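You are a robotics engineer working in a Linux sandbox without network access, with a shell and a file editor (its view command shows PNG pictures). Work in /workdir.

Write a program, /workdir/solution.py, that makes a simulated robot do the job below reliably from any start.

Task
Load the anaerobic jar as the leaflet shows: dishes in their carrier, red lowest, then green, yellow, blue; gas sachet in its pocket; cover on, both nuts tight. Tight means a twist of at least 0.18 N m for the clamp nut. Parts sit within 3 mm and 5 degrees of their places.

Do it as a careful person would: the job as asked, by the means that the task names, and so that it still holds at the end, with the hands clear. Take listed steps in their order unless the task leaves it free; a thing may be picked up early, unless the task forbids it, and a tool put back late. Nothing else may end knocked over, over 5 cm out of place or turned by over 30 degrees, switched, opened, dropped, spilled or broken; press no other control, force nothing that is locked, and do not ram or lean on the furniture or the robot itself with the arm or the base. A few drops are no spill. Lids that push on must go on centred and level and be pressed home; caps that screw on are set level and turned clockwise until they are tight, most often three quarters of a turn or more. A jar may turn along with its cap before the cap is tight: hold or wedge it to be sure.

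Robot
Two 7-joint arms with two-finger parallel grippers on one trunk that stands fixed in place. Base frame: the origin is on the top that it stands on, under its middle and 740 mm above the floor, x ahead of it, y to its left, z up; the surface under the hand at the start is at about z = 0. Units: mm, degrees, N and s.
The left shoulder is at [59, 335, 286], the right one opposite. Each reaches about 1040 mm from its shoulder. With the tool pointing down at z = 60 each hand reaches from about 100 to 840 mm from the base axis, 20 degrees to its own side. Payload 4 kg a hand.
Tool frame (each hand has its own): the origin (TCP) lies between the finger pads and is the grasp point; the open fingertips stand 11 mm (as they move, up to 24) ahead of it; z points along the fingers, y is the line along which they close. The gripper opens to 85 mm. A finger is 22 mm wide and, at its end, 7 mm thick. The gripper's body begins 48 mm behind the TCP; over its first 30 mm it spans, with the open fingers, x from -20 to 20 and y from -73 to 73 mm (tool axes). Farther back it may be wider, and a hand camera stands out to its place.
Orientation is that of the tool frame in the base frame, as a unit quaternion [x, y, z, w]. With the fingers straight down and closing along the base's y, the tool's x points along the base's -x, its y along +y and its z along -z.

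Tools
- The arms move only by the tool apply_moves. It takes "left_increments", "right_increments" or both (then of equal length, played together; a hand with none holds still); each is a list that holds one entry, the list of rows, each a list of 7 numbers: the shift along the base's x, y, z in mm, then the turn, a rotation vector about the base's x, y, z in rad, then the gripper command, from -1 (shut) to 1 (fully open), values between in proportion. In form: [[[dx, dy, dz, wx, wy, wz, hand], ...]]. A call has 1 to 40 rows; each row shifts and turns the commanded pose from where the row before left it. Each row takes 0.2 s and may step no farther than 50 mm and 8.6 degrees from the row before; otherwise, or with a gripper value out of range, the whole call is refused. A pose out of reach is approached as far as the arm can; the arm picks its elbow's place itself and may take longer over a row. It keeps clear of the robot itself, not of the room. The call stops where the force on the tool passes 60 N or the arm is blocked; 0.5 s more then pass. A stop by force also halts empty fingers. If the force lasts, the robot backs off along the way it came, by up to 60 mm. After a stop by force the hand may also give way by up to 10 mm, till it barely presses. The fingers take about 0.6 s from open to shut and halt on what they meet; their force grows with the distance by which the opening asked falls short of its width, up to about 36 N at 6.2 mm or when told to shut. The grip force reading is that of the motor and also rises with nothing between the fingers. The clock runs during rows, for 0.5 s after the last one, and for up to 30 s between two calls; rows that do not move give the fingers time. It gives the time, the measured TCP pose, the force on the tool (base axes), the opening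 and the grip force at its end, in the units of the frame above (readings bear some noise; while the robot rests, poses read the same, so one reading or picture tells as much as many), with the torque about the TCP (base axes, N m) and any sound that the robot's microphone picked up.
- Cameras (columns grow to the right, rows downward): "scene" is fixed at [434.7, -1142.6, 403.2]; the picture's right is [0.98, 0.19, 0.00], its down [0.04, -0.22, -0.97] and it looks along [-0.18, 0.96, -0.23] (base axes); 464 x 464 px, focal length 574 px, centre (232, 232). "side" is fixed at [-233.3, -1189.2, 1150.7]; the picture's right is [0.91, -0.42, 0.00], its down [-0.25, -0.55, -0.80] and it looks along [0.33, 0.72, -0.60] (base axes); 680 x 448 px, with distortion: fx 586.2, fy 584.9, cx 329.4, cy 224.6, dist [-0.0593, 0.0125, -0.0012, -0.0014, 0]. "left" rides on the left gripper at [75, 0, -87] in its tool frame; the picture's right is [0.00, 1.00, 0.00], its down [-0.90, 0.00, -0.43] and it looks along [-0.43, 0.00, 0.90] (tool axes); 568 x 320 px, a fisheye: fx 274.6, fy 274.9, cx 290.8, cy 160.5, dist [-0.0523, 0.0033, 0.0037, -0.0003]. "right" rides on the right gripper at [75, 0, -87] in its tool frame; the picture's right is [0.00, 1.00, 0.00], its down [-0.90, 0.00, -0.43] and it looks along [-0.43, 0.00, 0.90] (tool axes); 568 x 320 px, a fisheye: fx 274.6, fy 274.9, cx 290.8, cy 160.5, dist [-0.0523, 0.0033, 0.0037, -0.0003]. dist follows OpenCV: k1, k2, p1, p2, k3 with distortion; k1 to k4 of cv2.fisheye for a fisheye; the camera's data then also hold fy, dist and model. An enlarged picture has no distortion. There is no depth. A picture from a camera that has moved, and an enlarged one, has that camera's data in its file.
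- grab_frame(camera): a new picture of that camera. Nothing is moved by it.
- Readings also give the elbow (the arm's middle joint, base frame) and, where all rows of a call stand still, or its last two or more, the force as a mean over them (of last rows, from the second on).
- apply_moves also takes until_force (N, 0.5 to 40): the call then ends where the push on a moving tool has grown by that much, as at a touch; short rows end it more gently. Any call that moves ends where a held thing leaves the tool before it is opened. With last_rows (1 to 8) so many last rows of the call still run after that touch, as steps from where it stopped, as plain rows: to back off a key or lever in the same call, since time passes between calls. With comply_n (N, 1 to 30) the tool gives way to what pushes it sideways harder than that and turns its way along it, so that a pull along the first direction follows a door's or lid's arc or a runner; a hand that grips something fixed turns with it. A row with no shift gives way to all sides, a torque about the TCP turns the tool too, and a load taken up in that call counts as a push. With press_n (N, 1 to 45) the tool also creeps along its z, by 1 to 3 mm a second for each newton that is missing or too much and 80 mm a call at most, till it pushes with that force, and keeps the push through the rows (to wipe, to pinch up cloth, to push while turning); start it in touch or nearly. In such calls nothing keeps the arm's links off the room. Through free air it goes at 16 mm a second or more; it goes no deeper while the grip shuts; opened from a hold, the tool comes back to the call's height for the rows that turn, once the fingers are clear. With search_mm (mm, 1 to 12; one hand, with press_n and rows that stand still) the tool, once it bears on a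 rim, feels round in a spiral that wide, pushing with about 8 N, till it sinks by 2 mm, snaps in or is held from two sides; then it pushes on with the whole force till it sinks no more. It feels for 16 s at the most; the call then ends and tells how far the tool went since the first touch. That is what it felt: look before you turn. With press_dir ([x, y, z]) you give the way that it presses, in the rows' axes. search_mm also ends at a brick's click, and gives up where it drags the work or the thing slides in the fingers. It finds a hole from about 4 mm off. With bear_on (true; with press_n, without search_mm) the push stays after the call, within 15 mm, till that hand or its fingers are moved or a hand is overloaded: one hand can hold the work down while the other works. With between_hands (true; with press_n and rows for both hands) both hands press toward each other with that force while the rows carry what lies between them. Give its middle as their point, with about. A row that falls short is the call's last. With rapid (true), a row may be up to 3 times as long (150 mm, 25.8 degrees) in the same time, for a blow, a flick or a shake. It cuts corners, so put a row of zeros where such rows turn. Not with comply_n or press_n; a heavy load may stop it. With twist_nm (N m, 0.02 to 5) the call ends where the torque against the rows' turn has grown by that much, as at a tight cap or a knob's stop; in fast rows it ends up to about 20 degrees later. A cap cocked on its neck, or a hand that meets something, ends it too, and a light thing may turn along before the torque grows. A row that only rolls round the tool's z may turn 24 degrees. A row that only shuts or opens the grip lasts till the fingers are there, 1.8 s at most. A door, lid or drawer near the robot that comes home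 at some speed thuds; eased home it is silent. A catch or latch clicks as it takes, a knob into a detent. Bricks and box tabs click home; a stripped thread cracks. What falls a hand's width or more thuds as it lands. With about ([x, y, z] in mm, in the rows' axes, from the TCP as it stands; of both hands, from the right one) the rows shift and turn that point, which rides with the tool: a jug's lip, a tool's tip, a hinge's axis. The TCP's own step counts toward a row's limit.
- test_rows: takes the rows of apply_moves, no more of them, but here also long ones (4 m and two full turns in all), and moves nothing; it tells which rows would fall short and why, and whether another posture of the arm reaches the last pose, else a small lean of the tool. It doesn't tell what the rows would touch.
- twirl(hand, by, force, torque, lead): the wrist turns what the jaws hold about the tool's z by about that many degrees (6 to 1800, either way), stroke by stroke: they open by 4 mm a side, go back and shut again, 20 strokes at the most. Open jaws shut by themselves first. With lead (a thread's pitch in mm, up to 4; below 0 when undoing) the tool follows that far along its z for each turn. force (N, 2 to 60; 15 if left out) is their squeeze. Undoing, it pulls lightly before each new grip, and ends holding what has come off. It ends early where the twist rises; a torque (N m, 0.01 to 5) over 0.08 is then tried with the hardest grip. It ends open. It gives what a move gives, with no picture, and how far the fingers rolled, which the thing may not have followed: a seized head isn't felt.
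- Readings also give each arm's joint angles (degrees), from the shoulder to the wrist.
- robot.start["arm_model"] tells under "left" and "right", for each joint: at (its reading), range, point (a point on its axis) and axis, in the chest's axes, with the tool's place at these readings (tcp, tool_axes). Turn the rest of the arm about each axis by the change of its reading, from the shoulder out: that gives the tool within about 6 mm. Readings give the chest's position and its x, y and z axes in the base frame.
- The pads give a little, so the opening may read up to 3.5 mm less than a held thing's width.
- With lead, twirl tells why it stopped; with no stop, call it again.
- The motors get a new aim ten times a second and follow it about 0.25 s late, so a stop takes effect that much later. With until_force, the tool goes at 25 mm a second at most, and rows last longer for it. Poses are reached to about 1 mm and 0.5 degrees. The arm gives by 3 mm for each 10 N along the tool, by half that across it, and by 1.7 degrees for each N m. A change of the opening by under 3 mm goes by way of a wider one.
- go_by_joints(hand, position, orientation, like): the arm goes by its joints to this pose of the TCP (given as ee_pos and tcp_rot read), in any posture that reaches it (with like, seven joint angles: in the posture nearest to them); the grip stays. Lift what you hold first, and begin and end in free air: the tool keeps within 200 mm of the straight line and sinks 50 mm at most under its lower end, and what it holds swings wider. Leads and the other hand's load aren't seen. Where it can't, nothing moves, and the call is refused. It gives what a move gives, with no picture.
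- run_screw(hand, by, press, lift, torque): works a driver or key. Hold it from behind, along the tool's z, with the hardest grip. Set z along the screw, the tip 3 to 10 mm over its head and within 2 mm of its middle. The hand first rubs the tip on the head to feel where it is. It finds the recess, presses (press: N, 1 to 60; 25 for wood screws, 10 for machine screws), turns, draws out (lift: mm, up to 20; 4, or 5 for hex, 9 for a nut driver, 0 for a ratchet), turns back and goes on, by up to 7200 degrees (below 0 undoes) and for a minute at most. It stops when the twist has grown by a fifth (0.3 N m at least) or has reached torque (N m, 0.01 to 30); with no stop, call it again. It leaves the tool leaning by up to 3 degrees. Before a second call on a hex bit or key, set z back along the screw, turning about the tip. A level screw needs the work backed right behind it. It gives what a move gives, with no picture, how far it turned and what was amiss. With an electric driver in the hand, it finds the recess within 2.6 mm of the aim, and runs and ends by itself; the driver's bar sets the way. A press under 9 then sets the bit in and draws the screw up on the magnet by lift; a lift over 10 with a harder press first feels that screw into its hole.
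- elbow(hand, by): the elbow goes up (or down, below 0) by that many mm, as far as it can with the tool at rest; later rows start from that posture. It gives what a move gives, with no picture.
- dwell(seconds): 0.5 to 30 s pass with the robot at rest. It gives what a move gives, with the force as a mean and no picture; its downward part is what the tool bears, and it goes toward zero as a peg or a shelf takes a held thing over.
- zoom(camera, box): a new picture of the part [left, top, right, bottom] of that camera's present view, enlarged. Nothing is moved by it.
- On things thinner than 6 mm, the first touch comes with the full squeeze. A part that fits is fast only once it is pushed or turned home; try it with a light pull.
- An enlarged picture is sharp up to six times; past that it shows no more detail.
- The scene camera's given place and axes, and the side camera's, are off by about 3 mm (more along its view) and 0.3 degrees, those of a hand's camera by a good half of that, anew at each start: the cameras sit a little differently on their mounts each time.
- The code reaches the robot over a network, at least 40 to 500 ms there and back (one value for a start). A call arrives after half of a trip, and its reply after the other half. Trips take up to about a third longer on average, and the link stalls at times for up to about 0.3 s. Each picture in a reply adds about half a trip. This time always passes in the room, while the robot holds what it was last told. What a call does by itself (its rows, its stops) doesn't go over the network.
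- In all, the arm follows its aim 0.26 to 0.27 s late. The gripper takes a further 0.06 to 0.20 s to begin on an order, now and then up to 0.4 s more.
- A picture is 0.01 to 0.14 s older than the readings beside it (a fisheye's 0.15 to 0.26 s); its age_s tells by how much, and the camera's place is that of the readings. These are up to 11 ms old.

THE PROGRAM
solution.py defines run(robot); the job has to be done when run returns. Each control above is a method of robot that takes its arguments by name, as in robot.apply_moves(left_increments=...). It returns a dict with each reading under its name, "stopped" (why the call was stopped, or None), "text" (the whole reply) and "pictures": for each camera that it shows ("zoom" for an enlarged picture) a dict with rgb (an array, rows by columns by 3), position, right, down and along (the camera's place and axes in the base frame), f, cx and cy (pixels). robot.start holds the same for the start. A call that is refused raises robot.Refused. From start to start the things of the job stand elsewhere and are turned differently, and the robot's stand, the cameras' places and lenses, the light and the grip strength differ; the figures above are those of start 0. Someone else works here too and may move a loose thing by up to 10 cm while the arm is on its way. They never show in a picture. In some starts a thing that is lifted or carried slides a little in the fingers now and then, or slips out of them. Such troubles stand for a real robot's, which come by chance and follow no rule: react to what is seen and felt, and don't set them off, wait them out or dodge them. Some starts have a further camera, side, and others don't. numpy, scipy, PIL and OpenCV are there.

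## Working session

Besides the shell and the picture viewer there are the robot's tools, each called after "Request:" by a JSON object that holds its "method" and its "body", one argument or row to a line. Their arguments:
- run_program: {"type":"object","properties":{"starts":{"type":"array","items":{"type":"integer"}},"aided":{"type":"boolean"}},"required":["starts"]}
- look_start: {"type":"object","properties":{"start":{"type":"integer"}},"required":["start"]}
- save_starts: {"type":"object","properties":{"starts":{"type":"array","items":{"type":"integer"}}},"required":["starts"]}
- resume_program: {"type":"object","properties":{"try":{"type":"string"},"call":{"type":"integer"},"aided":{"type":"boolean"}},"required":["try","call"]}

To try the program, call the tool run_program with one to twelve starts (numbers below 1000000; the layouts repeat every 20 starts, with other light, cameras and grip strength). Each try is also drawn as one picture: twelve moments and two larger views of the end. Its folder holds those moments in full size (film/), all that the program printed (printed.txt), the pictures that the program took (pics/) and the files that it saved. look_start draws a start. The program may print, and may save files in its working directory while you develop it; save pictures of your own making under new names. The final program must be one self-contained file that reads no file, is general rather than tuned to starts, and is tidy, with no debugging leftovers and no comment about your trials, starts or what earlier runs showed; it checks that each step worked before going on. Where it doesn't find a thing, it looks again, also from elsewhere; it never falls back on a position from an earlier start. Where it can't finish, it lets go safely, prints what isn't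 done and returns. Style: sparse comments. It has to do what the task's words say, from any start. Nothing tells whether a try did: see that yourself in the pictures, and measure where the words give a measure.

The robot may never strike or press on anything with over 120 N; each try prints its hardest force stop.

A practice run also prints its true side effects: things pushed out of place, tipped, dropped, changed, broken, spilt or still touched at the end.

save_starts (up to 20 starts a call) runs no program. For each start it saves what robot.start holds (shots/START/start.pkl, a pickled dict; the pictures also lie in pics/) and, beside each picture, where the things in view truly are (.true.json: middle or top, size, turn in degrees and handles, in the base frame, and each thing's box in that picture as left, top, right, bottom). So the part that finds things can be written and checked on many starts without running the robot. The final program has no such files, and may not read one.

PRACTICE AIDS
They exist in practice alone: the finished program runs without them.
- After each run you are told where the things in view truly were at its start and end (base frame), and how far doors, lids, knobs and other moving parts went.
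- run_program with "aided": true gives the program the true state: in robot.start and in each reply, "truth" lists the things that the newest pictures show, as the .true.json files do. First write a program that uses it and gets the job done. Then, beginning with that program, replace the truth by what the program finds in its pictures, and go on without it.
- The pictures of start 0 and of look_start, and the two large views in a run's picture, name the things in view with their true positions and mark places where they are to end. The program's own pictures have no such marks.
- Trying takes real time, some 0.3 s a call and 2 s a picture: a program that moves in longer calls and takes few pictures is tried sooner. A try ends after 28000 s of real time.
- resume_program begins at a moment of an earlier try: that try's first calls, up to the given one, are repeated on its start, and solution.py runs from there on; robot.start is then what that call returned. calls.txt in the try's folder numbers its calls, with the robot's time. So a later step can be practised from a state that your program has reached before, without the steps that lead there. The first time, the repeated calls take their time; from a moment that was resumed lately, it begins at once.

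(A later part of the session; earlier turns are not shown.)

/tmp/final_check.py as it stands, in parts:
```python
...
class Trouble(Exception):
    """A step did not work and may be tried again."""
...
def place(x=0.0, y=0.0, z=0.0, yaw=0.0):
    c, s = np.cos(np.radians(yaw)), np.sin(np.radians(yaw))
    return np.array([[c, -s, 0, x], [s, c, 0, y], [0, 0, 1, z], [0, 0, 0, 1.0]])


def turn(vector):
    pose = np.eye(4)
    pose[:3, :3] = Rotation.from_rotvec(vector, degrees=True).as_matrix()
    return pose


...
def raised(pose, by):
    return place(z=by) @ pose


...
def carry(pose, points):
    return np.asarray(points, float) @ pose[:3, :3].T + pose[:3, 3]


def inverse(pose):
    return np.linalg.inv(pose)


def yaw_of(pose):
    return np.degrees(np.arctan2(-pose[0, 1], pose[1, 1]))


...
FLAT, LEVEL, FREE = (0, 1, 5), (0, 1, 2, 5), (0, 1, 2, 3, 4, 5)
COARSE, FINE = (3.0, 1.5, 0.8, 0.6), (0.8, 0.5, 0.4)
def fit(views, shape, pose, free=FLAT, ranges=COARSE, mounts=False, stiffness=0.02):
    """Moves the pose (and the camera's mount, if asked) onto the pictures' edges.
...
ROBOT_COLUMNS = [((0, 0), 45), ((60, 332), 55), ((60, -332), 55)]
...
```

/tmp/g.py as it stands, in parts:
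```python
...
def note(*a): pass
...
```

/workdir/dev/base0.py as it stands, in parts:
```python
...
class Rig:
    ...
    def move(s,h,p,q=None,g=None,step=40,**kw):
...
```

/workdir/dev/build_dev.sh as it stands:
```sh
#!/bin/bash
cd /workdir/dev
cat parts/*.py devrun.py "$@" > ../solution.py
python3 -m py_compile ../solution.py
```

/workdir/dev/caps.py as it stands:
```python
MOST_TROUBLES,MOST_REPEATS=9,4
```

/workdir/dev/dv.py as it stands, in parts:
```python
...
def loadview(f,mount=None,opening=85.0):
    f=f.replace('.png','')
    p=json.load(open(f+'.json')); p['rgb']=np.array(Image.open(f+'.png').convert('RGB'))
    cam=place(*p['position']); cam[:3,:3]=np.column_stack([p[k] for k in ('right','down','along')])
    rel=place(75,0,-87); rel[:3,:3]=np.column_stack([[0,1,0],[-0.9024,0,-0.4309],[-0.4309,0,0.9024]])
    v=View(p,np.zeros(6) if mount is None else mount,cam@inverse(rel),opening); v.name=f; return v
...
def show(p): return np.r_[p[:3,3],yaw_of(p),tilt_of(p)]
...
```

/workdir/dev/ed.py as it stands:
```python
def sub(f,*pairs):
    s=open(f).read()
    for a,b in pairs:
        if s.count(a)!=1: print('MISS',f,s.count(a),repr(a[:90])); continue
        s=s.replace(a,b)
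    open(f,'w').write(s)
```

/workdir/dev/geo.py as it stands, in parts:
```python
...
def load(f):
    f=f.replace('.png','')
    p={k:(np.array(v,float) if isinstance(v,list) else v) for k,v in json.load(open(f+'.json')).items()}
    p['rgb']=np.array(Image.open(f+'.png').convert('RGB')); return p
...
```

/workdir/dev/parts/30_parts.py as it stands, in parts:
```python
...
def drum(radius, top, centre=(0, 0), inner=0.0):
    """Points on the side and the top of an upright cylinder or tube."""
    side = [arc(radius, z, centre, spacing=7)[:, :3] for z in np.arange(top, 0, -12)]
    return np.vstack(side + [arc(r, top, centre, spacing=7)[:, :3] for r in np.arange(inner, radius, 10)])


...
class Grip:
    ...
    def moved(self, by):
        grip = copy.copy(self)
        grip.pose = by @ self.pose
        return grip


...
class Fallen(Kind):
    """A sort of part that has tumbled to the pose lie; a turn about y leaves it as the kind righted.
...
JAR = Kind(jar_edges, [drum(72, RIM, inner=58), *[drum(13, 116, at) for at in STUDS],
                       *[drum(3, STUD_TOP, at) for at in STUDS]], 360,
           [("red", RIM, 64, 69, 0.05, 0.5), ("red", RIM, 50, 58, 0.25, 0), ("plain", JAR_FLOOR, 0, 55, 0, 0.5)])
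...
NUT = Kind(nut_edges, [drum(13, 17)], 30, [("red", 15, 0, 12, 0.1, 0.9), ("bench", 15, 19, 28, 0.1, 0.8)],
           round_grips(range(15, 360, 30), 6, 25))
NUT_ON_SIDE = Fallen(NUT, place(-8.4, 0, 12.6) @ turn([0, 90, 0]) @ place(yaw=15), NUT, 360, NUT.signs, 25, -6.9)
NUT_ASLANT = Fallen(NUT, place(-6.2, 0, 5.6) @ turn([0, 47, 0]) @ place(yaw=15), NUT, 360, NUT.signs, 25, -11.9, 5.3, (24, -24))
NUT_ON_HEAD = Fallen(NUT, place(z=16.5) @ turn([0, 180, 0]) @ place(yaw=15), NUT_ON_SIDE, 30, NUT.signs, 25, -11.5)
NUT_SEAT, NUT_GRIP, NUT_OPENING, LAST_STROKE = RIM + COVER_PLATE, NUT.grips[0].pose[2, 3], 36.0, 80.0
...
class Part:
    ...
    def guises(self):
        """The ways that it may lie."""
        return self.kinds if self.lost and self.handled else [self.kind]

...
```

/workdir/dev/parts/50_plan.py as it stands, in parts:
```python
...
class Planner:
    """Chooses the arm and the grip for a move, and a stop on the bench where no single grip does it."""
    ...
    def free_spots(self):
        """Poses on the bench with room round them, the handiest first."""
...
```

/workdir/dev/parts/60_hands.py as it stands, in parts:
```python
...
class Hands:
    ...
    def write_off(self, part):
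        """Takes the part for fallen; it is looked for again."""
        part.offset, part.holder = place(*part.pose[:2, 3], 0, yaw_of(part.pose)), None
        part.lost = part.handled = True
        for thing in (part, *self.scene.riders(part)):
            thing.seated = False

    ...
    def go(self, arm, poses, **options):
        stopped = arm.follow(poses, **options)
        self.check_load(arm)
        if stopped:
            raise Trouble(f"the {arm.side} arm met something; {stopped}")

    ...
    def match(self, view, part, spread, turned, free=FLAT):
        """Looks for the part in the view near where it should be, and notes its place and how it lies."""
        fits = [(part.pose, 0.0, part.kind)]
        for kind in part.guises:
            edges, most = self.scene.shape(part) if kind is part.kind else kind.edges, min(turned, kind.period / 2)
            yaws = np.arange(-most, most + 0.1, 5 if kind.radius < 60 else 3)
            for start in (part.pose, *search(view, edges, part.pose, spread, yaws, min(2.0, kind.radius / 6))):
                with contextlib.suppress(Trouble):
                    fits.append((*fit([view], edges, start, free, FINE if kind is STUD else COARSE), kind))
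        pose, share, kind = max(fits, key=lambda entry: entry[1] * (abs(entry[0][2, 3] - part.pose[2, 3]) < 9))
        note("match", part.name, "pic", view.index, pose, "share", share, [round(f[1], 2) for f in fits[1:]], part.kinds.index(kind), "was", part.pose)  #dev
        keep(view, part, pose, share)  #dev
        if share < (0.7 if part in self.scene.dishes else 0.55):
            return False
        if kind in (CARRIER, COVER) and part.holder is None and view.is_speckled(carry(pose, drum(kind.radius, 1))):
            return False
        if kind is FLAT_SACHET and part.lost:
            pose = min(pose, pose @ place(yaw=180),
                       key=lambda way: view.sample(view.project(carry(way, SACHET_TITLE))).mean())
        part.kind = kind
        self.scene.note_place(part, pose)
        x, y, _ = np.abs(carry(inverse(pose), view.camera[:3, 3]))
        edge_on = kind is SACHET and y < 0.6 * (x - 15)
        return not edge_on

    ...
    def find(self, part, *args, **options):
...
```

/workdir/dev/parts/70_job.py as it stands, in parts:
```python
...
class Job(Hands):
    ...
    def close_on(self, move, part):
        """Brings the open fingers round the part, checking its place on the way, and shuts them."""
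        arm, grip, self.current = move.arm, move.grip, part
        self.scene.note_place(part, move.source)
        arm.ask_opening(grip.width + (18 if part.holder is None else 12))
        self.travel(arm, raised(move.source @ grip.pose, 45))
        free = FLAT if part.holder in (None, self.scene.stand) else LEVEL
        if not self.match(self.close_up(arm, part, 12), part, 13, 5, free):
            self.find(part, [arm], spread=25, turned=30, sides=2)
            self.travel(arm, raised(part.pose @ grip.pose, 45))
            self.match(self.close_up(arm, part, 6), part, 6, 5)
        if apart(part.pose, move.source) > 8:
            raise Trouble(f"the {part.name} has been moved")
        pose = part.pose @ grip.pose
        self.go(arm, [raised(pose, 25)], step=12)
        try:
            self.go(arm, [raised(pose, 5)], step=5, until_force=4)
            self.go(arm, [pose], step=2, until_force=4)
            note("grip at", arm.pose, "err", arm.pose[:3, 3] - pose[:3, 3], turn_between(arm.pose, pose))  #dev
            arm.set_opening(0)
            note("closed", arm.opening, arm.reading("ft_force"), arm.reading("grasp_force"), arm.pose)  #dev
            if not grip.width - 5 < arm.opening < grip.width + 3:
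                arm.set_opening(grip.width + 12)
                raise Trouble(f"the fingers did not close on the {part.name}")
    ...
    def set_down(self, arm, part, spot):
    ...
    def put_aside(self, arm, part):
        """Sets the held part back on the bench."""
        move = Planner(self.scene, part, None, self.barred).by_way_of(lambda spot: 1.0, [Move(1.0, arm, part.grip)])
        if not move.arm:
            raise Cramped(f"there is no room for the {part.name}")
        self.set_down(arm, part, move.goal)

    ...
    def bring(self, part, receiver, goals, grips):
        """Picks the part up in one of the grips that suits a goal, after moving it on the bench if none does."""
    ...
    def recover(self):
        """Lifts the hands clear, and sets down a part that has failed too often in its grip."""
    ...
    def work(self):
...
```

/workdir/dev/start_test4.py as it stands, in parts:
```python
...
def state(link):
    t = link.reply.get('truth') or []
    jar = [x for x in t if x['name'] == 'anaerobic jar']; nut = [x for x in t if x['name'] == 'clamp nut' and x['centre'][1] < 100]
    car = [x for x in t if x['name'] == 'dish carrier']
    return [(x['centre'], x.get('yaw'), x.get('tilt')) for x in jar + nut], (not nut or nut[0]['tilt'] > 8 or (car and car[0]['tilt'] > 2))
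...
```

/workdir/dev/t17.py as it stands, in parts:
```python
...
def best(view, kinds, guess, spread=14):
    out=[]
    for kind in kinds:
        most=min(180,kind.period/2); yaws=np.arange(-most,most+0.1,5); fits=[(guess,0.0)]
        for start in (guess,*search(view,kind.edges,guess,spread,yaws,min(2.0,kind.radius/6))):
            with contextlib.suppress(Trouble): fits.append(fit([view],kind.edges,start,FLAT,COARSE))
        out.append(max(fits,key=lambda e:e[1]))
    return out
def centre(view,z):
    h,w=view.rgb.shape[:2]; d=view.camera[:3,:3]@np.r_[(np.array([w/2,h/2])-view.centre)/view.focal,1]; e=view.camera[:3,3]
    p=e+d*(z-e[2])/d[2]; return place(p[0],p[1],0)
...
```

View /tmp/m.png

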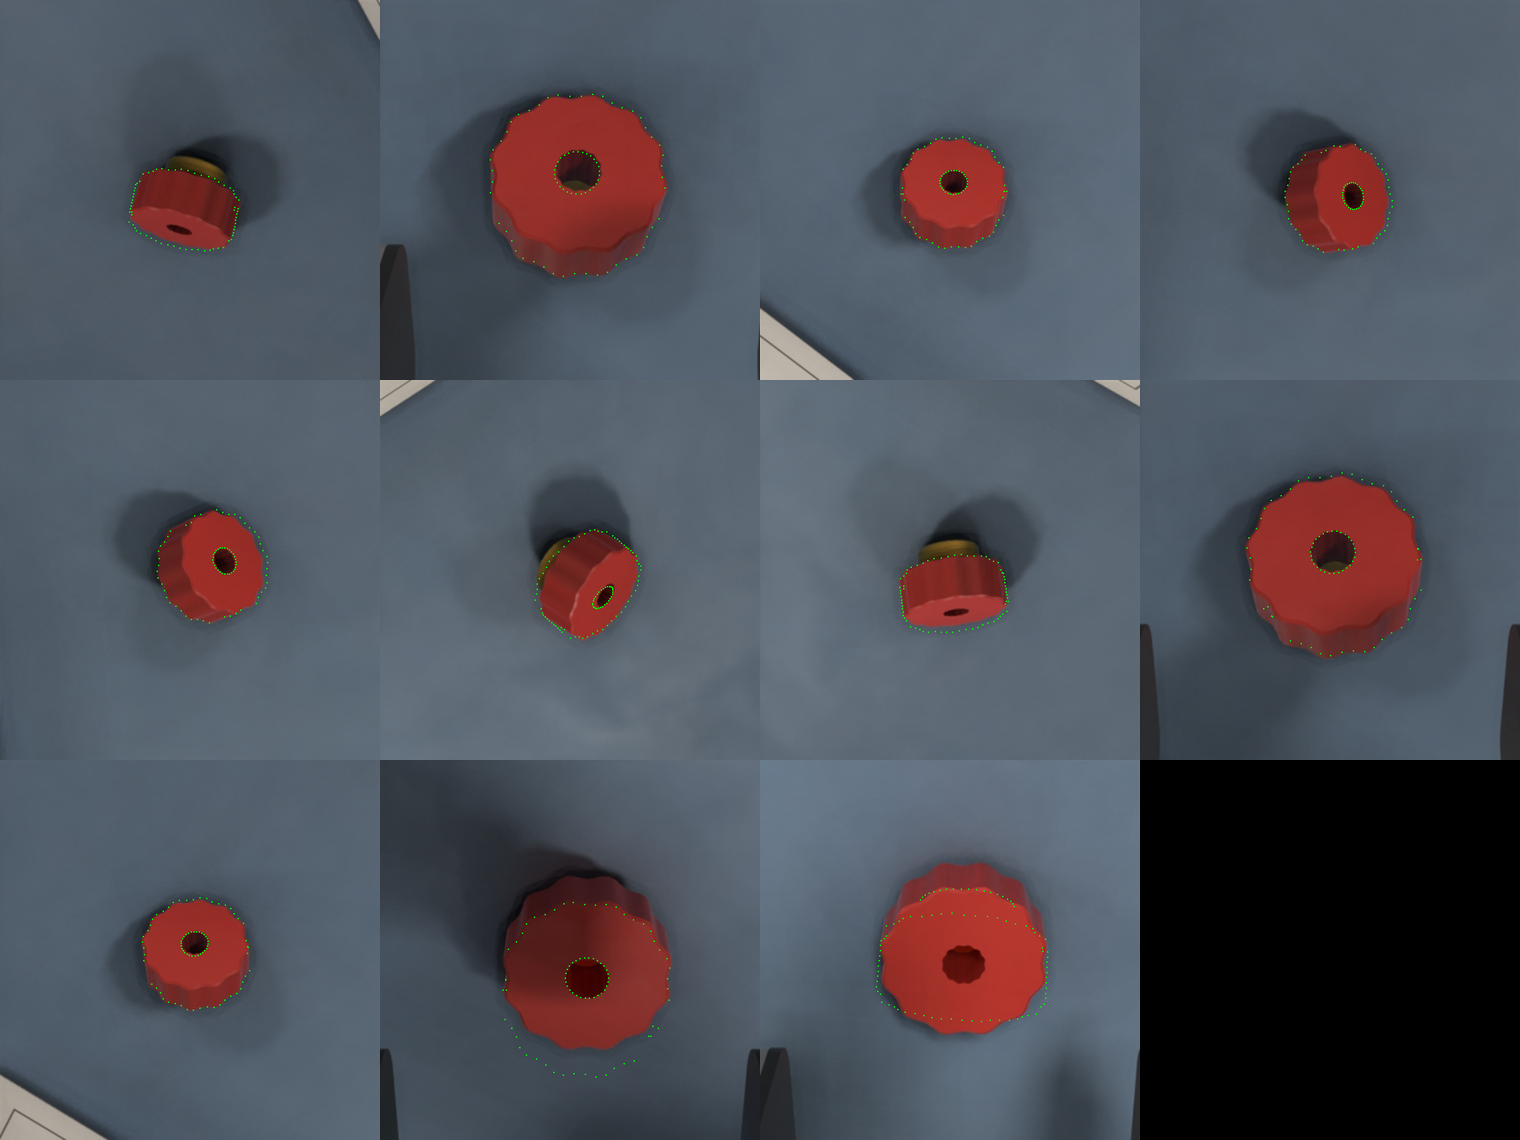

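```bash
cd /workdir/dev; cat > t18.py <<'E'
from t17 import *
vs=[loadview(f'../runs/038_start108/pics/{p:03d}_zoom',opening=43) for p in (685,689,696,762,765,780)]
for tilt in (44,47,50,53,56):
  for roll in (15,):
    k=Fallen(NUT, place(-8.5*np.sin(np.radians(tilt)), 0, 7.7*np.sin(np.radians(tilt))) @ turn([0, tilt, 0]) @ place(yaw=roll), NUT, 360, NUT.signs, 25, -11.9, 5.3, (24, -24))
    o=[fit([v],k.edges,max(best(v,[k],centre(v,9),4),key=lambda e:e[1])[0],FLAT,COARSE) for v in vs]
    print(tilt,roll,[round(b,2) for a,b in o],[round(yaw_of(a)) for a,b in o])
E
python3 t18.py
PYTHONPATH=. python3 - <<'E'
from ed import sub
sub('parts/30_parts.py',
("return self.kinds if self.lost and self.handled else [self.kind]","return self.kinds if (self.lost and self.handled) or isinstance(self.kind, Fallen) else [self.kind]"))
sub('parts/60_hands.py',
("""        pose, share, kind = max(fits, key=lambda entry: entry[1] * (abs(entry[0][2, 3] - part.pose[2, 3]) < 9))
""","""        fits = [entry for entry in fits if abs(entry[0][2, 3] - part.pose[2, 3]) < 9]
        pose, share, kind = max(fits, key=lambda entry: entry[1] + 0.15 * (entry[2] is part.kind and not part.lost))
"""))
sub('parts/70_job.py',
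("arm, grip, self.current = move.arm, move.grip, part","arm, grip, kind, self.current = move.arm, move.grip, part.kind, part"),
("""            raise Trouble(f"the {part.name} has been moved")
""","""            raise Trouble(f"the {part.name} has been moved")
        if part.kind is not kind:
            raise Trouble(f"the {part.name} lies otherwise than it seemed")
"""))
E
cat mock.py | head -150; cat jm.sh
```

```text
44 15 [0.47, 0.7, 0.63, 0.57, 0.6, 0.69] [-135, -134, -134, -151, -140, -134]
47 15 [0.5, 0.87, 0.72, 0.59, 0.64, 0.8] [-138, -134, -134, -145, -141, -135]
50 15 [0.82, 0.91, 0.9, 0.73, 0.78, 0.88] [-139, -135, -136, -143, -138, -136]
53 15 [0.84, 0.9, 0.94, 0.88, 0.98, 0.91] [-141, -136, -137, -139, -139, -136]
56 15 [0.72, 0.84, 0.87, 0.68, 0.74, 0.84] [-143, -136, -137, -138, -140, -136]
import sys,pickle,json,os,time,random,numpy as np
from scipy.spatial.transform import Rotation as R
os.makedirs(f'/tmp/mock{os.getpid()}',exist_ok=True); os.chdir(f'/tmp/mock{os.getpid()}')
G={}; exec(compile(open('/workdir/solution.py').read(),'solution.py','exec'),G)
globals().update({k:G[k] for k in 'place inverse apart yaw_of carry drum Part at_height'.split()})
TRUTH=json.load(open('/workdir/dev/truth.json')); CHAOS=float(os.environ.get('CHAOS',0))
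NAMES={'jar':'jar','carrier':'carrier','red dish':'red','green dish':'green','yellow dish':'yellow','blue dish':'blue','sachet stand':'sachet','cover':'cover','first nut':'nut1','second nut':'nut2'}
W=dict(dish=56.2,carrier=10.9,sachet=39.9,cover=27.9,nut=26)
JOINTS=int(os.environ.get('JOINTS',0)); exec(open('/workdir/dev/chain.py').read(),G); Chain=G['Chain']
CORNERS=np.vstack([G['box_points'](*b,500) for b in G['hand_boxes'](85)])
class Hand:
    def __init__(s,m,side): s.m,s.side=m,side
    @property
    def pose(s):
        T=np.eye(4); T[:3,3]=s.m.s[s.side+'_ee_pos']; T[:3,:3]=R.from_quat(s.m.s[s.side+'_tcp_rot']).as_matrix(); return T
class Mock:
    class Refused(Exception): pass
    def __init__(s,i):
        s.start=pickle.load(open(f'/workdir/shots/{i%20}/start.pkl','rb')); s.s={k:v for k,v in s.start.items() if k not in('pictures','arm_model')}; s.pics=0; s.T=T=TRUTH[str(i%20)]
        s.w=G['Scene']([]); s.by={p.name:p for p in s.w.parts}; s.hands={k:Hand(s,k) for k in('left','right')}; s.rng=random.Random(i); s.thread={}; s.events=[]
        s.ch={k:Chain(s.start,k) for k in s.hands}; s.q={}; s.far={k:[] for k in s.hands}; s.elbows=0
        s.n=np.array([.707,-.707] if i%20==14 else [1.,0]); s.back=s.n@T.get('leaflet',[630,0])[:2]+165; s.wall=(999,)
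        for n,k in NAMES.items(): s.by[n].offset=place(*T[k][:2],0,T[k][2])
        for p in s.rng.sample([p for p in s.w.parts if p.holder is None],int(os.environ.get('SHUFFLE',0))):
            for _ in range(60):
                a,d=s.rng.uniform(0,6.283),s.rng.uniform(50,100); P=place(d*np.cos(a),d*np.sin(a))@p.pose@place(yaw=s.rng.uniform(-30,30))
                L=place(*T['leaflet'][:2],0,T['leaflet'][2]) if 'leaflet' in T else place(720,0,0,-90); q=carry(inverse(L),P[:3,3])
                if (q[1]+p.kind.radius<-115 or abs(q[0])>230+p.kind.radius) and 20+p.kind.radius<P[0,3]<560 and -400<P[1,3]<480 and all(apart(P,place(*at))>r+p.kind.radius+15 for at,r in G['ROBOT_COLUMNS']) and all(apart(P,q.pose)>q.kind.radius+p.kind.radius+float(os.environ.get('GAP',15)) for q in s.w.parts if q is not p and q.holder is None):
                    p.offset=P; s.events.append(f'{p.name} {P[:2,3].round()} {yaw_of(P):.0f}'); break
    def support(s,p):
        w=s.w; P=p.pose; best=(0,None)
        if p in w.dishes and apart(P,w.carrier.pose)<9: best=(w.carrier.pose[2,3]+3+15*len(w.riders(w.carrier)),w.carrier)
        if p is w.sachet and apart(P,w.stand.pose)<5: best=(5,w.stand)
        if apart(P,w.jar.pose)<90: best=(136.3 if p in w.nuts else 118 if p is w.cover else 8,w.jar)
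        return best
    def drop(s,p):
        z,h=s.support(p); P=p.pose; p.holder=None; p.offset=place(*P[:2,3],z,yaw_of(P)); p.pass_to(h)
        if p in s.w.nuts and h: s.thread[p]=133.5; p.offset[2,3]=133.5
    def apply_moves(s,**k):
        stop=t0=None
        for side,h in s.hands.items():
            rows=k.get(side+'_increments',[[]])[0]; assert len(rows)<=40
            for r in rows:
                assert np.linalg.norm(r[:3])<=50 and np.degrees(np.linalg.norm(r[3:6]))<=(24 if not any(r[:2]) else 8.6) and abs(r[6])<=1,r
                s.s[side+'_ee_pos']=list(np.add(s.s[side+'_ee_pos'],r[:3])); s.s[side+'_tcp_rot']=list((R.from_rotvec(r[3:6])*R.from_quat(s.s[side+'_tcp_rot'])).as_quat())
                s.s['time']+=max(0.2,np.linalg.norm(r[:3])/25 if 'until_force' in k else 0); s.s[side+'_wrist_torque']=[0,0,0]
                if side in s.q and (any(r[:5]) or abs(r[5])>0):
                    s.q[side]=s.ch[side].step(s.q[side],h.pose); s.far[side].append((abs(s.ch[side].fk(s.q[side])[1][3][1]),round(s.s['time']),*h.pose[:3,3].round().tolist()))
                if JOINTS: s.wall=min(s.wall,(round(s.back-(carry(h.pose,CORNERS)[:,:2]@s.n).max()),side,*h.pose[:3,3].round().tolist()))
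                p=next((p for p in s.w.parts if p.holder is h),None)
                if r[6]>-1:
                    s.s[side+'_width']=(r[6]+1)*42.5
                    if p: s.drop(p)
                elif not p:
                    c=[q for q in s.w.parts if q.kind.grips and min(np.linalg.norm((q.pose@g.pose-h.pose)[:3,3]) for g in q.kind.grips[:12])<13]
                    s.s[side+'_width']=W[c[-1].name.split()[-1]] if c else 0
                    if c and c[-1] in s.thread:
                        n=c[-1]; s.thread[n]+=np.degrees(r[5])/360; n.offset=at_height(n.offset@place(yaw=np.degrees(r[5])),max(127,s.thread[n])); tq=max(0,127-s.thread[n])*2; t0=tq if t0 is None else t0; s.s[side+'_wrist_torque']=[0,0,tq]
                        if tq-t0>k.get('twist_nm',9): stop='twist'; break
                    elif c: c[-1].pass_to(h)
                elif r[2]<0 and 'until_force' in k and p.pose[2,3]<s.support(p)[0]:
                    s.s[side+'_ee_pos'][2]+=s.support(p)[0]-p.pose[2,3]; stop='force'; break
                elif r[2]>10 and p is not s.w.sachet and s.rng.random()<CHAOS*0.04 and s.support(p)[1] is None:
                    s.drop(p); s.s[side+'_width']=0; stop='left'; s.events.append('slip '+p.name); break
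            if len(rows)>8 and s.rng.random()<CHAOS*0.02:
                p=s.rng.choice([p for p in s.w.parts if p.holder is None])
                for _ in range(30):
                    P=place(s.rng.uniform(-70,70),s.rng.uniform(-70,70))@p.pose@place(yaw=s.rng.uniform(-30,30))
                    if 120<P[0,3]<470 and abs(P[1,3])<300 and all(apart(P,q.pose)>q.kind.radius+p.kind.radius+25 for q in s.w.parts if q is not p and q.holder is None): p.offset=P; s.events.append('moved '+p.name); break
            s.s[side+'_ft_force']=[0,0,k.get('press_n',0)]
        s.s['time']+=0.8; return s.reply(stop)
    def reply(s,stop=None):
        for a in s.job.arms: s.s[a.side+'_elbow']=s.ch[a.side].fk(s.q[a.side])[1][3] if a.side in s.q else a.posture(s.hands[a.side].pose)[0]
        return dict(s.s,stopped=stop)
    def go_by_joints(s,hand,position,orientation,like): s.s[hand+'_ee_pos']=position; s.s[hand+'_tcp_rot']=orientation; s.s['time']+=4; JOINTS and s.q.update({hand:s.ch[hand].solve(s.job.arms[hand=='right'],s.hands[hand].pose)}); return s.reply()
    def elbow(s,hand,by):
        s.elbows+=1; s.s['time']+=2
        if hand in s.q:
            a,ch=s.job.arms[hand=='right'],s.ch[hand]; P=s.hands[hand].pose; e=a.posture(P)[0]; d0=np.linalg.norm(ch.fk(s.q[hand])[1][3]-e)
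            for _ in range(400):
                J,T,p=ch.jac(s.q[hand])
                if np.linalg.norm(p[3]-e)<min(80,max(0.5*d0,20)): break
                n=np.linalg.svd(J)[2][-1]; s.q[hand]=ch.step(min((s.q[hand]+k*n for k in (2,-2)),key=lambda q:np.linalg.norm(ch.fk(q)[1][3]-e)),P)
        return s.reply()
    def test_rows(s,**k): return {'every row is in reach':1}
    def zoom(s,camera,box=(0,0,5,5)):
        s.pics+=1; assert 0<=box[0]<box[2]<=568 and 0<=box[1]<box[3]<=320,box
        T=s.hands[camera].pose; p=dict(rgb=np.zeros((8,8,3)),position=T[:3,:3]@[75,0,-87]+T[:3,3],right=T[:3,1],down=T[:3,:3]@[-.9024,0,-.4309],along=T[:3,:3]@[-.4309,0,.9024],f=300,cx=284,cy=284)
        return {'pictures':{'zoom':p,camera:p}}
    grab_frame=zoom
G['View'].is_speckled=lambda *a:False
def match(self,view,part,spread,turned,free=None):
    self.scene.shape(part)(np.array([50.,60,200]))
    if part.name=='stud': return True
    for q in m.w.parts:
        if (q.kind in part.guises or q.name==part.name) and np.linalg.norm((q.pose-part.pose)[:3,3])<spread+3:
            P=min(q.twins(q.pose),key=lambda t:abs(G['wrap'](yaw_of(t)-yaw_of(part.pose))))
            if abs(G['wrap'](yaw_of(P)-yaw_of(part.pose)))<turned+6: self.scene.note_place(part,P); return True
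    return False
class Chart:
    def __init__(s,v): pass
    def candidates(s,signs,lift=0): return [(1.0,place(*p.pose[:2,3]+[2,-3])) for p in m.w.parts if p.kind.signs and p.kind.signs[0]==signs[0] and abs(p.pose[2,3]-lift)<6]
    def surroundings(s,parts):
        pts=[drum(r,330,at) for at,r in G['ROBOT_COLUMNS']]
        if 'leaflet' in m.T: pts.append(carry(place(*m.T['leaflet'][:2],0,m.T['leaflet'][2]),[(x,-99-float(os.environ.get('NEAR',0))+150*t,15+265*t) for x in np.arange(-215,216,10) for t in np.linspace(0,1,30)]))
        if os.environ.get('PESS'):
            L=m.T.get('leaflet',[710,0,-90]); pts.append(carry(place(*L[:2],0,L[2]),[(x,y,z) for x in np.arange(-215,216,10) for y in (-99,-60,-20) for z in range(0,346,15)]))
            pts.append([(x,y,z) for x in (575,610,650) for y in range(-540,-250,10) for z in range(0,346,15)])
            pts.append([(x,530,z) for x in range(0,720,10) for z in range(0,346,15)])
        return np.vstack(pts)
G['Hands'].match=match; G['Chart']=Chart; G['fit']=lambda v,e,p,*a,**k:(p,0.9); G['keep']=lambda *a:0
init=G['Job'].__init__
def ini(self,robot): init(self,robot); robot.job=self
G['Job'].__init__=ini
for i in map(int,sys.argv[1:]):
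    m=Mock(i); t=time.time(); print('==',i); G['run'](m); L=open('log.txt').read(); os.system(f'cp log.txt /tmp/mocklog{i}.txt')
    ok=all(d.holder is m.w.carrier and abs(yaw_of(d.offset))<3 for d in m.w.dishes) and all(p.holder is m.w.jar for p in (m.w.carrier,m.w.sachet,m.w.cover,*m.w.nuts)) and all(v<126.9 for v in m.thread.values())
    print('  ',ok,round(m.s['time']),'s',m.pics,'pics',m.job.link.count,'calls',L.count('detour'),'detours',L.count('carrier first'),round(time.time()-t),m.events)
    if JOINTS: print('     wall',m.wall,'elbows',m.elbows,*[(k,round(max(v)[0]),*max(v)[1:]) for k,v in m.far.items()])
#!/bin/bash
./build_dev.sh caps.py $1; (JOINTS=1 timeout 550 python3 mock.py 0 1 2 3 4 5 6 7 8 9 > /tmp/a.txt 2>&1 &  JOINTS=1 timeout 550 python3 mock.py 10 11 12 13 14 15 16 17 18 19 > /tmp/b.txt 2>&1; wait); cat /tmp/a.txt /tmp/b.txt | grep -v "^\[\|is loaded" | tr -d '\n' | sed 's/== /\n/g; s/  */ /g; s/\.0//g' | cut -c1-230; echo
```

```bash
cd /workdir/dev; PYTHONPATH=. python3 - <<'E'
from ed import sub
sub('parts/30_parts.py',
("""NUT_ASLANT = Fallen(NUT, place(-6.2, 0, 5.6) @ turn([0, 47, 0]) @ place(yaw=15), NUT, 360, NUT.signs, 25, -11.9, 5.3, (24, -24))
""","""NUT_ASLANT = Fallen(NUT, place(-6.8, 0, 6.1) @ turn([0, 53, 0]) @ place(yaw=15), NUT, 360, NUT.signs, 25,
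                    tips_x=-11.4, tips_z=5.1, pitches=(27, -27))
"""))
sub('mock.py',("            s.s[side+'_ft_force']=[0,0,k.get('press_n',0)]\n","            s.s[side+'_ft_force']=[0,0,k.get('press_n',0)]\n            if rows and 'comply_n' in k: s.s[side+'_ee_pos'][2]-=1.2\n"))
E
sed -i 's/quarter/tilt/g' flip_test.py; cat flip_test.py; ls ../shots; cat > t19.py <<'E'
from dv import *
for ps in ((126,130,134),(161,167,172),(140,146,161)):
    for p in ps: print(p, json.load(open(f'../runs/038_start108/pics/{p:03d}_zoom.json'))['position'])
E
python3 t19.py; python3 mont.py /tmp/m.png 8 200 ../runs/038_start108/pics/{111,126,130,134,140,146,161,167,172,179,188,199,207,211}_zoom.png
```

```text
T3={'jar': [381.0, -76.0, 176.0], 'carrier': [80.9, 153.9, 147.0], 'red dish': [128.0, 18.0, 98.0], 'green dish': [165.0, -124.0, 162.0], 'yellow dish': [307.0, 241.0, -67.0], 'blue dish': [82.0, -218.0, 55.0], 'sachet stand': [246.0, -272.0, -75.0], 'cover': [391.0, -283.0, -98.0], 'first nut': [167.0, -216.0, 100.0], 'second nut': [365.0, 140.0, -137.0]}
LEAF=[639.0, -40.0, -94.0]
DROPS.pop('green dish')
def _run(robot):
    job=Job(robot); sc=job.scene; later=dict(DROPS); DROPS.clear()
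    for p in sc.parts:
        if p.name in T3: p.offset=place(*T3[p.name][:2],0,T3[p.name][2]); p.lost=False
    sc.surroundings=np.vstack([drum(r,330,at) for at,r in ROBOT_COLUMNS]+[carry(place(*LEAF[:2],0,LEAF[2]),[(x,-99+150*t,15+265*t) for x in np.arange(-215,216,10) for t in np.linspace(0,1,30)])])
    job.begin()
    for a in job.arms: job.calibrate(a)
    def tumble(part,fallen):
        grips=[g.moved(inverse(fallen.tilt)) for g in fallen.tipping]
        spots=Planner(sc,part).free_spots()[:240]
        move=job.bring(part,None,[s@fallen.tilt for s in spots],grips)
        part.kind,part.offset=fallen,part.offset@inverse(fallen.tilt); part.grip=move.grip.moved(fallen.tilt)
        job.set_down(move.arm,part,move.goal@inverse(fallen.tilt))
        try: job.find(part,turned=30)
        except Trouble as t: print(t)
    d=sc.dishes[0]
    try:
        tumble(d,d.kinds[1]); tumble(d,d.kinds[2])
    except Trouble as t: print('trouble',t); job.recover()
    if d.holder: job.put_aside(d.holder,d)
    job.write_off(d); DROPS.update(later); job.begin=lambda:0
    print(job.work())
0
1
10
11
12
13
14
15
16
17
18
19
2
3
4
5
6
7
8
9
126 [299.9, -166.1, 261.9]
130 [485.5, -137.4, 305.1]
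134 [227.3, 129.6, 309.9]
161 [257.9, 10.7, 310.8]
167 [387.3, 85.2, 309.7]
172 [258.1, 163.0, 309.3]
140 [376.3, 130.5, 309.8]
146 [300.9, -0.6, 309.3]
161 [257.9, 10.7, 310.8]
```

View /tmp/m.png

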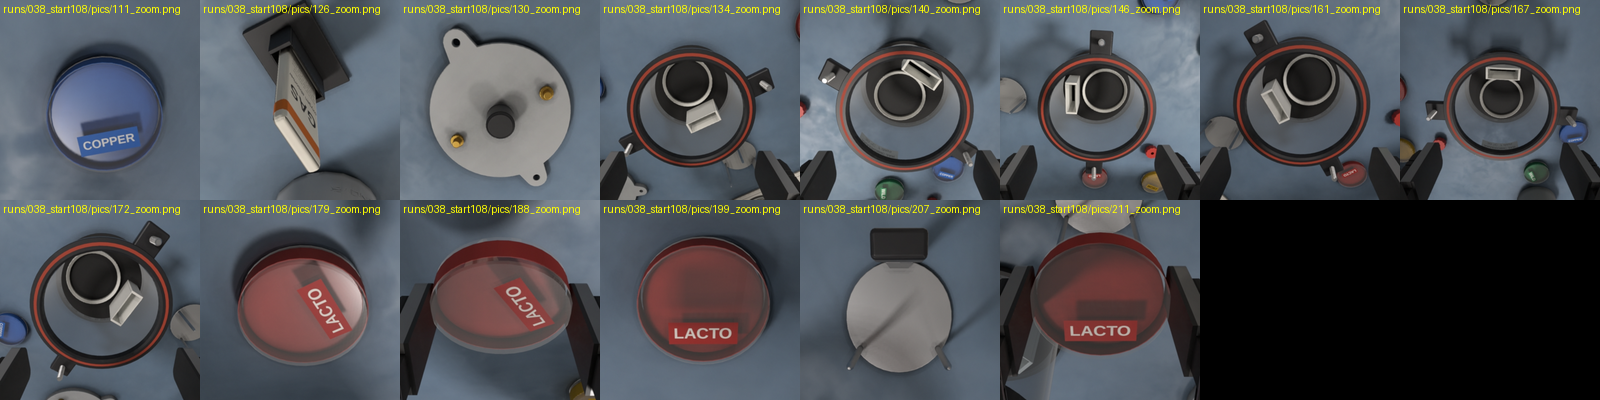

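Request:
{"method": "save_starts", "body": {
  "starts": [108]
}}

```text
shots/108: start.pkl, pics/000_scene.true.json, pics/000_right.true.json, pics/000_left.true.json, pics/000_side.true.json
```

```bash
cd /workdir/dev; cat > t19.py <<'E'
from dv import *
M=[]
for ps in ((161,167,172),(134,140,146)):
    m=np.zeros(6); vs=[loadview(f'../runs/038_start108/pics/{p:03d}_zoom',m) for p in ps]
    pose,share=fit(vs,JAR.edges,place(300,86,0,-93),ranges=(5,4,3,2,1.5,0.8,0.6),mounts=True); print(m,show(pose),share); M.append(m.round(3).tolist())
open('aslant_test.py','w').write(f"MOUNTS={M}\n"+'''
def _run(robot):
    import pickle
    now=dict(robot.start)
    class R:
        start=pickle.load(open('/workdir/shots/108/start.pkl','rb'))
        def __getattr__(s,n): return getattr(robot,n)
    job=Job(R()); job.link.state.update(now); sc=job.scene
    for a,m in zip(job.arms,MOUNTS): a.mount[:]=m; a.calibrated=True
    job.arms[0].grip=-0.15; job.arms[1].grip=-1.0
    sc.jar.offset=place(299,89,0,-95); sc.stand.offset=place(182,-232,0,-122)
    for p in sc.parts: p.lost=False
    for p,b in sc.berths.items(): p.holder,p.offset,p.seated,p.handled=b.receiver,b.seats[0].copy(),True,True
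    first,nut=sc.nuts; arm=job.arms[1]
    first.offset=place(-83,0,127,180+95)
    nut.seated=False; nut.holder=arm; nut.grip=NUT.grips[0]; nut.offset=inverse(nut.grip.pose)
    sc.surroundings=np.vstack([drum(r,330,at) for at,r in ROBOT_COLUMNS]+[carry(place(662,60,0,-88),[(x,-99+150*t,15+265*t) for x in np.arange(-215,216,10) for t in np.linspace(0,1,30)])]+[drum(40,60,(320,-410))])
    job.charted=True; job.begin=lambda:0
    job.go(arm,[raised(arm.pose,30)],step=5)
    job.put_aside(arm,nut); job.find(nut)
    fallen=NUT_ASLANT
    grips=[g.moved(inverse(fallen.tilt)) for g in fallen.tipping]
    spots=Planner(sc,nut).free_spots()[:240]
    move=job.bring(nut,None,[s@fallen.tilt for s in spots],grips)
    nut.kind,nut.offset=fallen,nut.offset@inverse(fallen.tilt); nut.grip=move.grip.moved(fallen.tilt)
    job.set_down(move.arm,nut,move.goal@inverse(fallen.tilt))
    job.recover(); nut.kind=NUT; job.write_off(nut); note("LAID")
    print(job.work())
''')
E
python3 t19.py; ./build_dev.sh caps.py; (timeout 200 python3 mock.py 8 12 2>&1 | cut -c1-200); ./build_dev.sh caps.py aslant_test.py
```

```text
[-0.39  1.16  0.42  0.14 -0.1  -0.04] [300.09  86.68   0.   -93.15   0.  ] 0.9532408259207639
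[ 0.54 -0.44 -3.13  0.18  0.23  0.09] [300.19  86.55   0.   -93.16   0.  ] 0.9350986791443965
== 8
The first nut is tight at 0.31 N m.
The second nut is tight at 0.31 N m.
The jar is loaded and closed.
   True 1043 s 76 pics 688 calls 4 detours 0 20 []
== 12
The first nut is tight at 0.31 N m.
The second nut is tight at 0.31 N m.
The jar is loaded and closed.
   True 920 s 70 pics 607 calls 1 detours 0 13 []
```

Request:
{"method": "resume_program", "body": {
  "try": "038_start108",
  "call": 544,
  "aided": true
}}

```text
start 108: the program ran to its end; ended at 1431 s after 328 calls; force stops 0; side effects: none; picture: runs/045_start108/film.png
truly, at the start (base frame, mm): anaerobic jar middle [300.0, 86.0, 69.0], turned -93.0 degrees; dish carrier middle [467.0, 100.0, 50.0], turned -48.0 degrees; culture dish middle [305.0, 292.0, 8.0], turned 2.0 degrees; culture dish middle [101.0, 8.0, 8.0], turned -153.0 degrees; culture dish middle [166.0, 308.0, 8.0], turned 153.0 degrees; culture dish middle [206.0, -60.0, 8.0], turned -78.0 degrees; gas sachet middle [182.0, -232.0, 53.0], turned -122.0 degrees; jar cover middle [394.0, -191.0, 18.0], turned 59.0 degrees; clamp nut middle [185.0, 219.0, 9.0], turned -126.0 degrees; clamp nut middle [117.0, -82.0, 9.0], turned -166.0 degrees; jar leaflet middle [662.0, 60.0, 133.0], turned -88.0 degrees
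truly, at the end (base frame, mm): anaerobic jar middle [300.0, 88.0, 69.0], turned -95.0 degrees; dish carrier middle [288.0, 89.0, 58.0], turned -95.0 degrees; culture dish middle [285.0, 89.0, 19.0], turned -94.0 degrees; culture dish middle [286.0, 90.0, 33.0], turned -95.0 degrees; culture dish middle [284.0, 89.0, 48.0], turned -95.0 degrees; culture dish middle [284.0, 90.0, 63.0], turned -94.0 degrees; gas sachet middle [339.0, 85.0, 56.0], turned 84.0 degrees; jar cover middle [301.0, 89.0, 136.0], turned 85.0 degrees; clamp nut middle [292.0, 6.0, 136.0], turned 60.0 degrees; clamp nut middle [307.0, 171.0, 136.0], turned 177.0 degrees; float bell middle [320.0, -410.0, 18.0], turned -90.0 degrees; silicone bung middle [240.0, -490.0, 16.0], turned -90.0 degrees; fermentation flask middle [290.0, -650.0, 83.0], turned -90.0 degrees; sachet stand middle [182.0, -232.0, 15.0], turned -122.0 degrees
The first nut is tight at 0.43 N m.
The second nut is tight at 0.34 N m.
```

```bash
cd /workdir/dev; python3 build_final.py; cp ../solution.py final_v2.py; sed -n '/LAID/,/first stroke/p' ../runs/045_start108/log.txt | grep -v "elbow off\|  elbow" | cut -c1-210 | head -70; diff final_v1.py final_v2.py | grep -c '^[<>]'
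```

```text
unused ['_']
undefined set()
1937 lines; longest 126 over 120: 24 over 130: 0
[46 955s] LAID
[103 1023s] guesses jar [(0.81, [306.0, 93.0]), (0.09, [51.0, -36.0]), (0.07, [717.0, -150.0]), (0.05, [0.0, -60.0]), (0.04, [627.0, -165.0])]
[103 1023s] guesses second nut [(1.04, [183.0, -99.0]), (1.04, [183.0, -99.0]), (1.04, [183.0, -99.0]), (1.04, [183.0, -99.0]), (0.07, [255.0, 366.0])]
[103 1023s] guesses sachet stand [(1.04, [186.0, -231.0]), (0.07, [243.0, -483.0]), (0.02, [246.0, 261.0])]
[107 1031s] match second nut pic 13 [254.02, 30.91, 127.32, -1.67, 0.0] share 0.08 [0.0, 0.08, 0.01, 0.05, 0.06] 0 was [255.0, 24.0, 127.0, 0.0, 0.0]
[112 1042s] match second nut pic 14 [265.96, 17.92, 126.89, -111.15, 0.0] share 0.26 [0.0, 0.0, 0.0, 0.26] 2 was [255.0, 24.0, 127.0, 0.0, 0.0]
[117 1052s] match second nut pic 15 [249.78, 34.93, 130.31, -135.46, 0.0] share 0.09 [0.0, 0.0, 0.0, 0.0, 0.09, 0.0, 0.08, 0.09, 0.09, 0.0, 0.04] 2 was [255.0, 24.0, 127.0, 0.0, 0.0]
[120 1057s] match second nut pic 16 [180.89, -101.0, 0.0, 87.76, 0.0] share 0.92 [0.35, 0.33, 0.41, 0.41, 0.29, 0.92, 0.9, 0.92, 0.25, 0.33, 0.36, 0.36, 0.18, 0.39, 0.33, 0.25] 1 was [183.0, -99.0, 0.0, 0.0, 0.
[120 1057s]     truth [180.0, -101.0, 11.0] 57.0 52 [-8.0, 30.0]
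[120 1057s] plan second nut 1.12 ('left', 27)
[136 1088s] match second nut pic 17 [180.29, -100.76, 0.0, 88.87, 0.0] share 0.93 [0.37, 0.38, 0.34, 0.2, 0.92, 0.91, 0.93, 0.24, 0.38, 0.38, 0.39, 0.28, 0.29, 0.28, 0.25, 0.21] 1 was [180.89, -101.0, 0.0, 87.7
[136 1088s]     truth [180.0, -101.0, 11.0] 57.0 52 [-8.0, 30.0]
[139 1093s] grip at [179.6, -91.6, 31.3, 88.62, 26.99] err [-0.87, -0.18, -0.26] [-0.01, 0.16, 0.24]
[140 1094s] closed 24.0 [-0.1, -0.3, 0.0] 34.4 [179.7, -91.6, 31.4, 88.62, 26.99]
[145 1103s]     truth [180.0, -100.0, 48.0] -7.0 1 [39.0, 57.0]
[145 1103s] in hand second nut pic 18 moved [-1.35, 0.26, 1.19] [-0.0, -1.74, 3.23] share 1.0
[146 1106s]   lower 8 off [-0.18, -0.04, 8.2] [-0.31, -0.07, 0.08] [-0.5, -0.6, -0.3] 24.0
[148 1108s]   lower 2.5 off [0.02, -0.34, 2.6] [-0.16, -0.16, -0.01] [0.4, 0.0, 0.1] 24.0
[149 1110s]    STOP apply_moves stopped in row 6 (left hand): the force on the tool changed by as much as was asked; the commanded pose now li
[149 1110s]   lower -6 off [-0.18, 0.56, 0.5] [-0.2, -0.05, 0.1] [-0.5, -0.1, 0.2] 24.0
[155 1118s] match second nut pic 19 [177.99, -99.97, -0.0, 26.0, 0.0] share 1.0 [0.99, 1.0, 0.71, 0.14] 0 was [180.0, -100.0, -0.0, 30.0, 0.0]
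[155 1118s]     truth [177.0, -100.0, 9.0] -4.0 0 [0.0, 17.0]
[155 1118s] plan second nut 0.89 ('left', 0)
[159 1126s] match second nut pic 20 [177.16, -100.06, -0.0, 26.06, 0.0] share 0.97 [0.97, 0.97, 0.97] 0 was [177.99, -99.97, -0.0, 26.0, 0.0]
[159 1126s]     truth [177.0, -100.0, 9.0] -4.0 0 [0.0, 17.0]
[162 1131s] grip at [176.2, -99.5, 29.8, 161.47, 0.16] err [-0.96, 0.56, -0.3] [-0.09, 0.13, -0.41]
[163 1133s] closed 25.4 [-1.1, -0.6, -0.4] 34.5 [176.4, -99.4, 29.7, 161.36, 0.36]
[164 1134s] aim second nut [83.0, 0.0, 127.0, 30.0, 0.0] [2.75, 2.75]
[168 1141s] match jar pic 21 [300.45, 89.69, 0.0, -94.79, 0.0] share 0.84 [0.8, 0.83, 0.84, 0.21] 0 was [299.0, 89.0, 0.0, -95.0, 0.0]
[168 1141s]     truth [299.0, 89.0, 69.0] -95.0 0 [0.0, 138.0]
[171 1144s] match stud pic 22 [292.07, 6.75, 127.0, -64.79, 0.0] share 0.95 [0.69, 0.95, 0.8, 0.68] 0 was [293.52, 6.98, 127.0, -64.79, 0.0]
[175 1152s]     truth [292.0, 8.0, 169.0] 80.0 0 [161.0, 178.0]
[175 1152s] in hand second nut pic 23 moved [-0.24, -0.09, 0.22] [-0.0, -0.11, -0.16] share 1.0
[177 1154s]   lower 19.0 off [-0.48, 1.28, 17.68] [0.12, 0.18, 0.23] [0.9, 0.8, -1.0] 25.4
[182 1159s]   lower 13.5 off [0.12, -0.22, 13.68] [0.02, -0.29, -0.27] [0.0, -0.5, 0.4] 25.4
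[183 1161s]    STOP apply_moves stopped in row 6 (left hand): the force on the tool changed by as much as was asked; the commanded pose now li
[183 1161s]   lower 5.0 off [0.02, -1.12, 6.58] [-0.01, -0.04, 0.14] [0.4, -0.2, 0.0] 24.9
[183 1161s] left second nut 6.58
[184 1168s] first stroke [292.1, 5.95, 132.99, -129.63, 0.21] [0.8, -2.8, 0.3] [0.04, 0.0, 0.01]
48
```

```bash
cd /workdir/dev; cmp final_v2.py ../solution.py && diff final_v1.py final_v2.py | grep '^>' | cut -c1-135
```

```text
>     """A sort of part that has tumbled to the pose lie; a turn about y leaves it as the kind righted.
>     For that turn the fingers reach to tips_x and down to tips_z, and lean by one of the pitches.
>     def __init__(self, upright, lie, righted, period, signs, width, tips_x, tips_z=1.5, pitches=(55, -35)):
>         self.lie, self.righted, self.tilt = lie, righted, lie @ inverse(righted.lie)
>                         for yaw, pitch in zip((0, 180), pitches)]
> NUT_ASLANT = Fallen(NUT, place(-6.8, 0, 6.1) @ turn([0, 53, 0]) @ place(yaw=15), NUT, 360, NUT.signs, 25,
>                     tips_x=-11.4, tips_z=5.1, pitches=(27, -27))
>         return self.kinds if (self.lost and self.handled) or isinstance(self.kind, Fallen) else [self.kind]
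>         self.nuts = [Part(name, NUT, NUT_ASLANT, NUT_ON_SIDE, NUT_ON_HEAD) for name in ("first nut", "second nut")]
>         fits = [entry for entry in fits if abs(entry[0][2, 3] - part.pose[2, 3]) < 9]
>         pose, share, kind = max(fits, key=lambda entry: entry[1] + 0.15 * (entry[2] is part.kind and not part.lost))
> PITCH, THREAD_TOP, TIGHT, HOLD_DOWN = 1.0, 7.7, 0.3, 15.0
>         arm, grip, kind, self.current = move.arm, move.grip, part.kind, part
>         if part.kind is not kind:
>             raise Trouble(f"the {part.name} lies otherwise than it seemed")
>         """Turns a fallen part one step towards upright, and sets it down again."""
>         move = self.bring(part, None, [spot @ inverse(fallen.tilt) for spot in spots], fallen.tipping)
>         part.kind, part.offset = fallen.righted, part.offset @ fallen.tilt
>         part.grip = move.grip.moved(inverse(fallen.tilt))
>         self.set_down(move.arm, part, move.goal @ fallen.tilt)
>     def press_on(self, arm, nut):
>         """Presses the held nut, giving way sideways, down to where the thread begins; turned higher up, it jumps off."""
>         for _ in range(3):
>             if nut.pose[2, 3] > NUT_SEAT + THREAD_TOP:
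>                 arm.play(arm.still(5), press_n=4, press_dir=[0, 0, -1], comply_n=1)
>                 self.check_load(arm)
>         return NUT_SEAT + 4 < nut.pose[2, 3] <= NUT_SEAT + THREAD_TOP
> 
>         if left is None or left > berth.mouth + 1 or not self.press_on(arm, nut):
>         start = place(*nut.pose[:3, 3], yaw_of(goal))
>         poses = [start @ place(z=-1.5 * share, yaw=-length * share) @ inverse(nut.offset)
```

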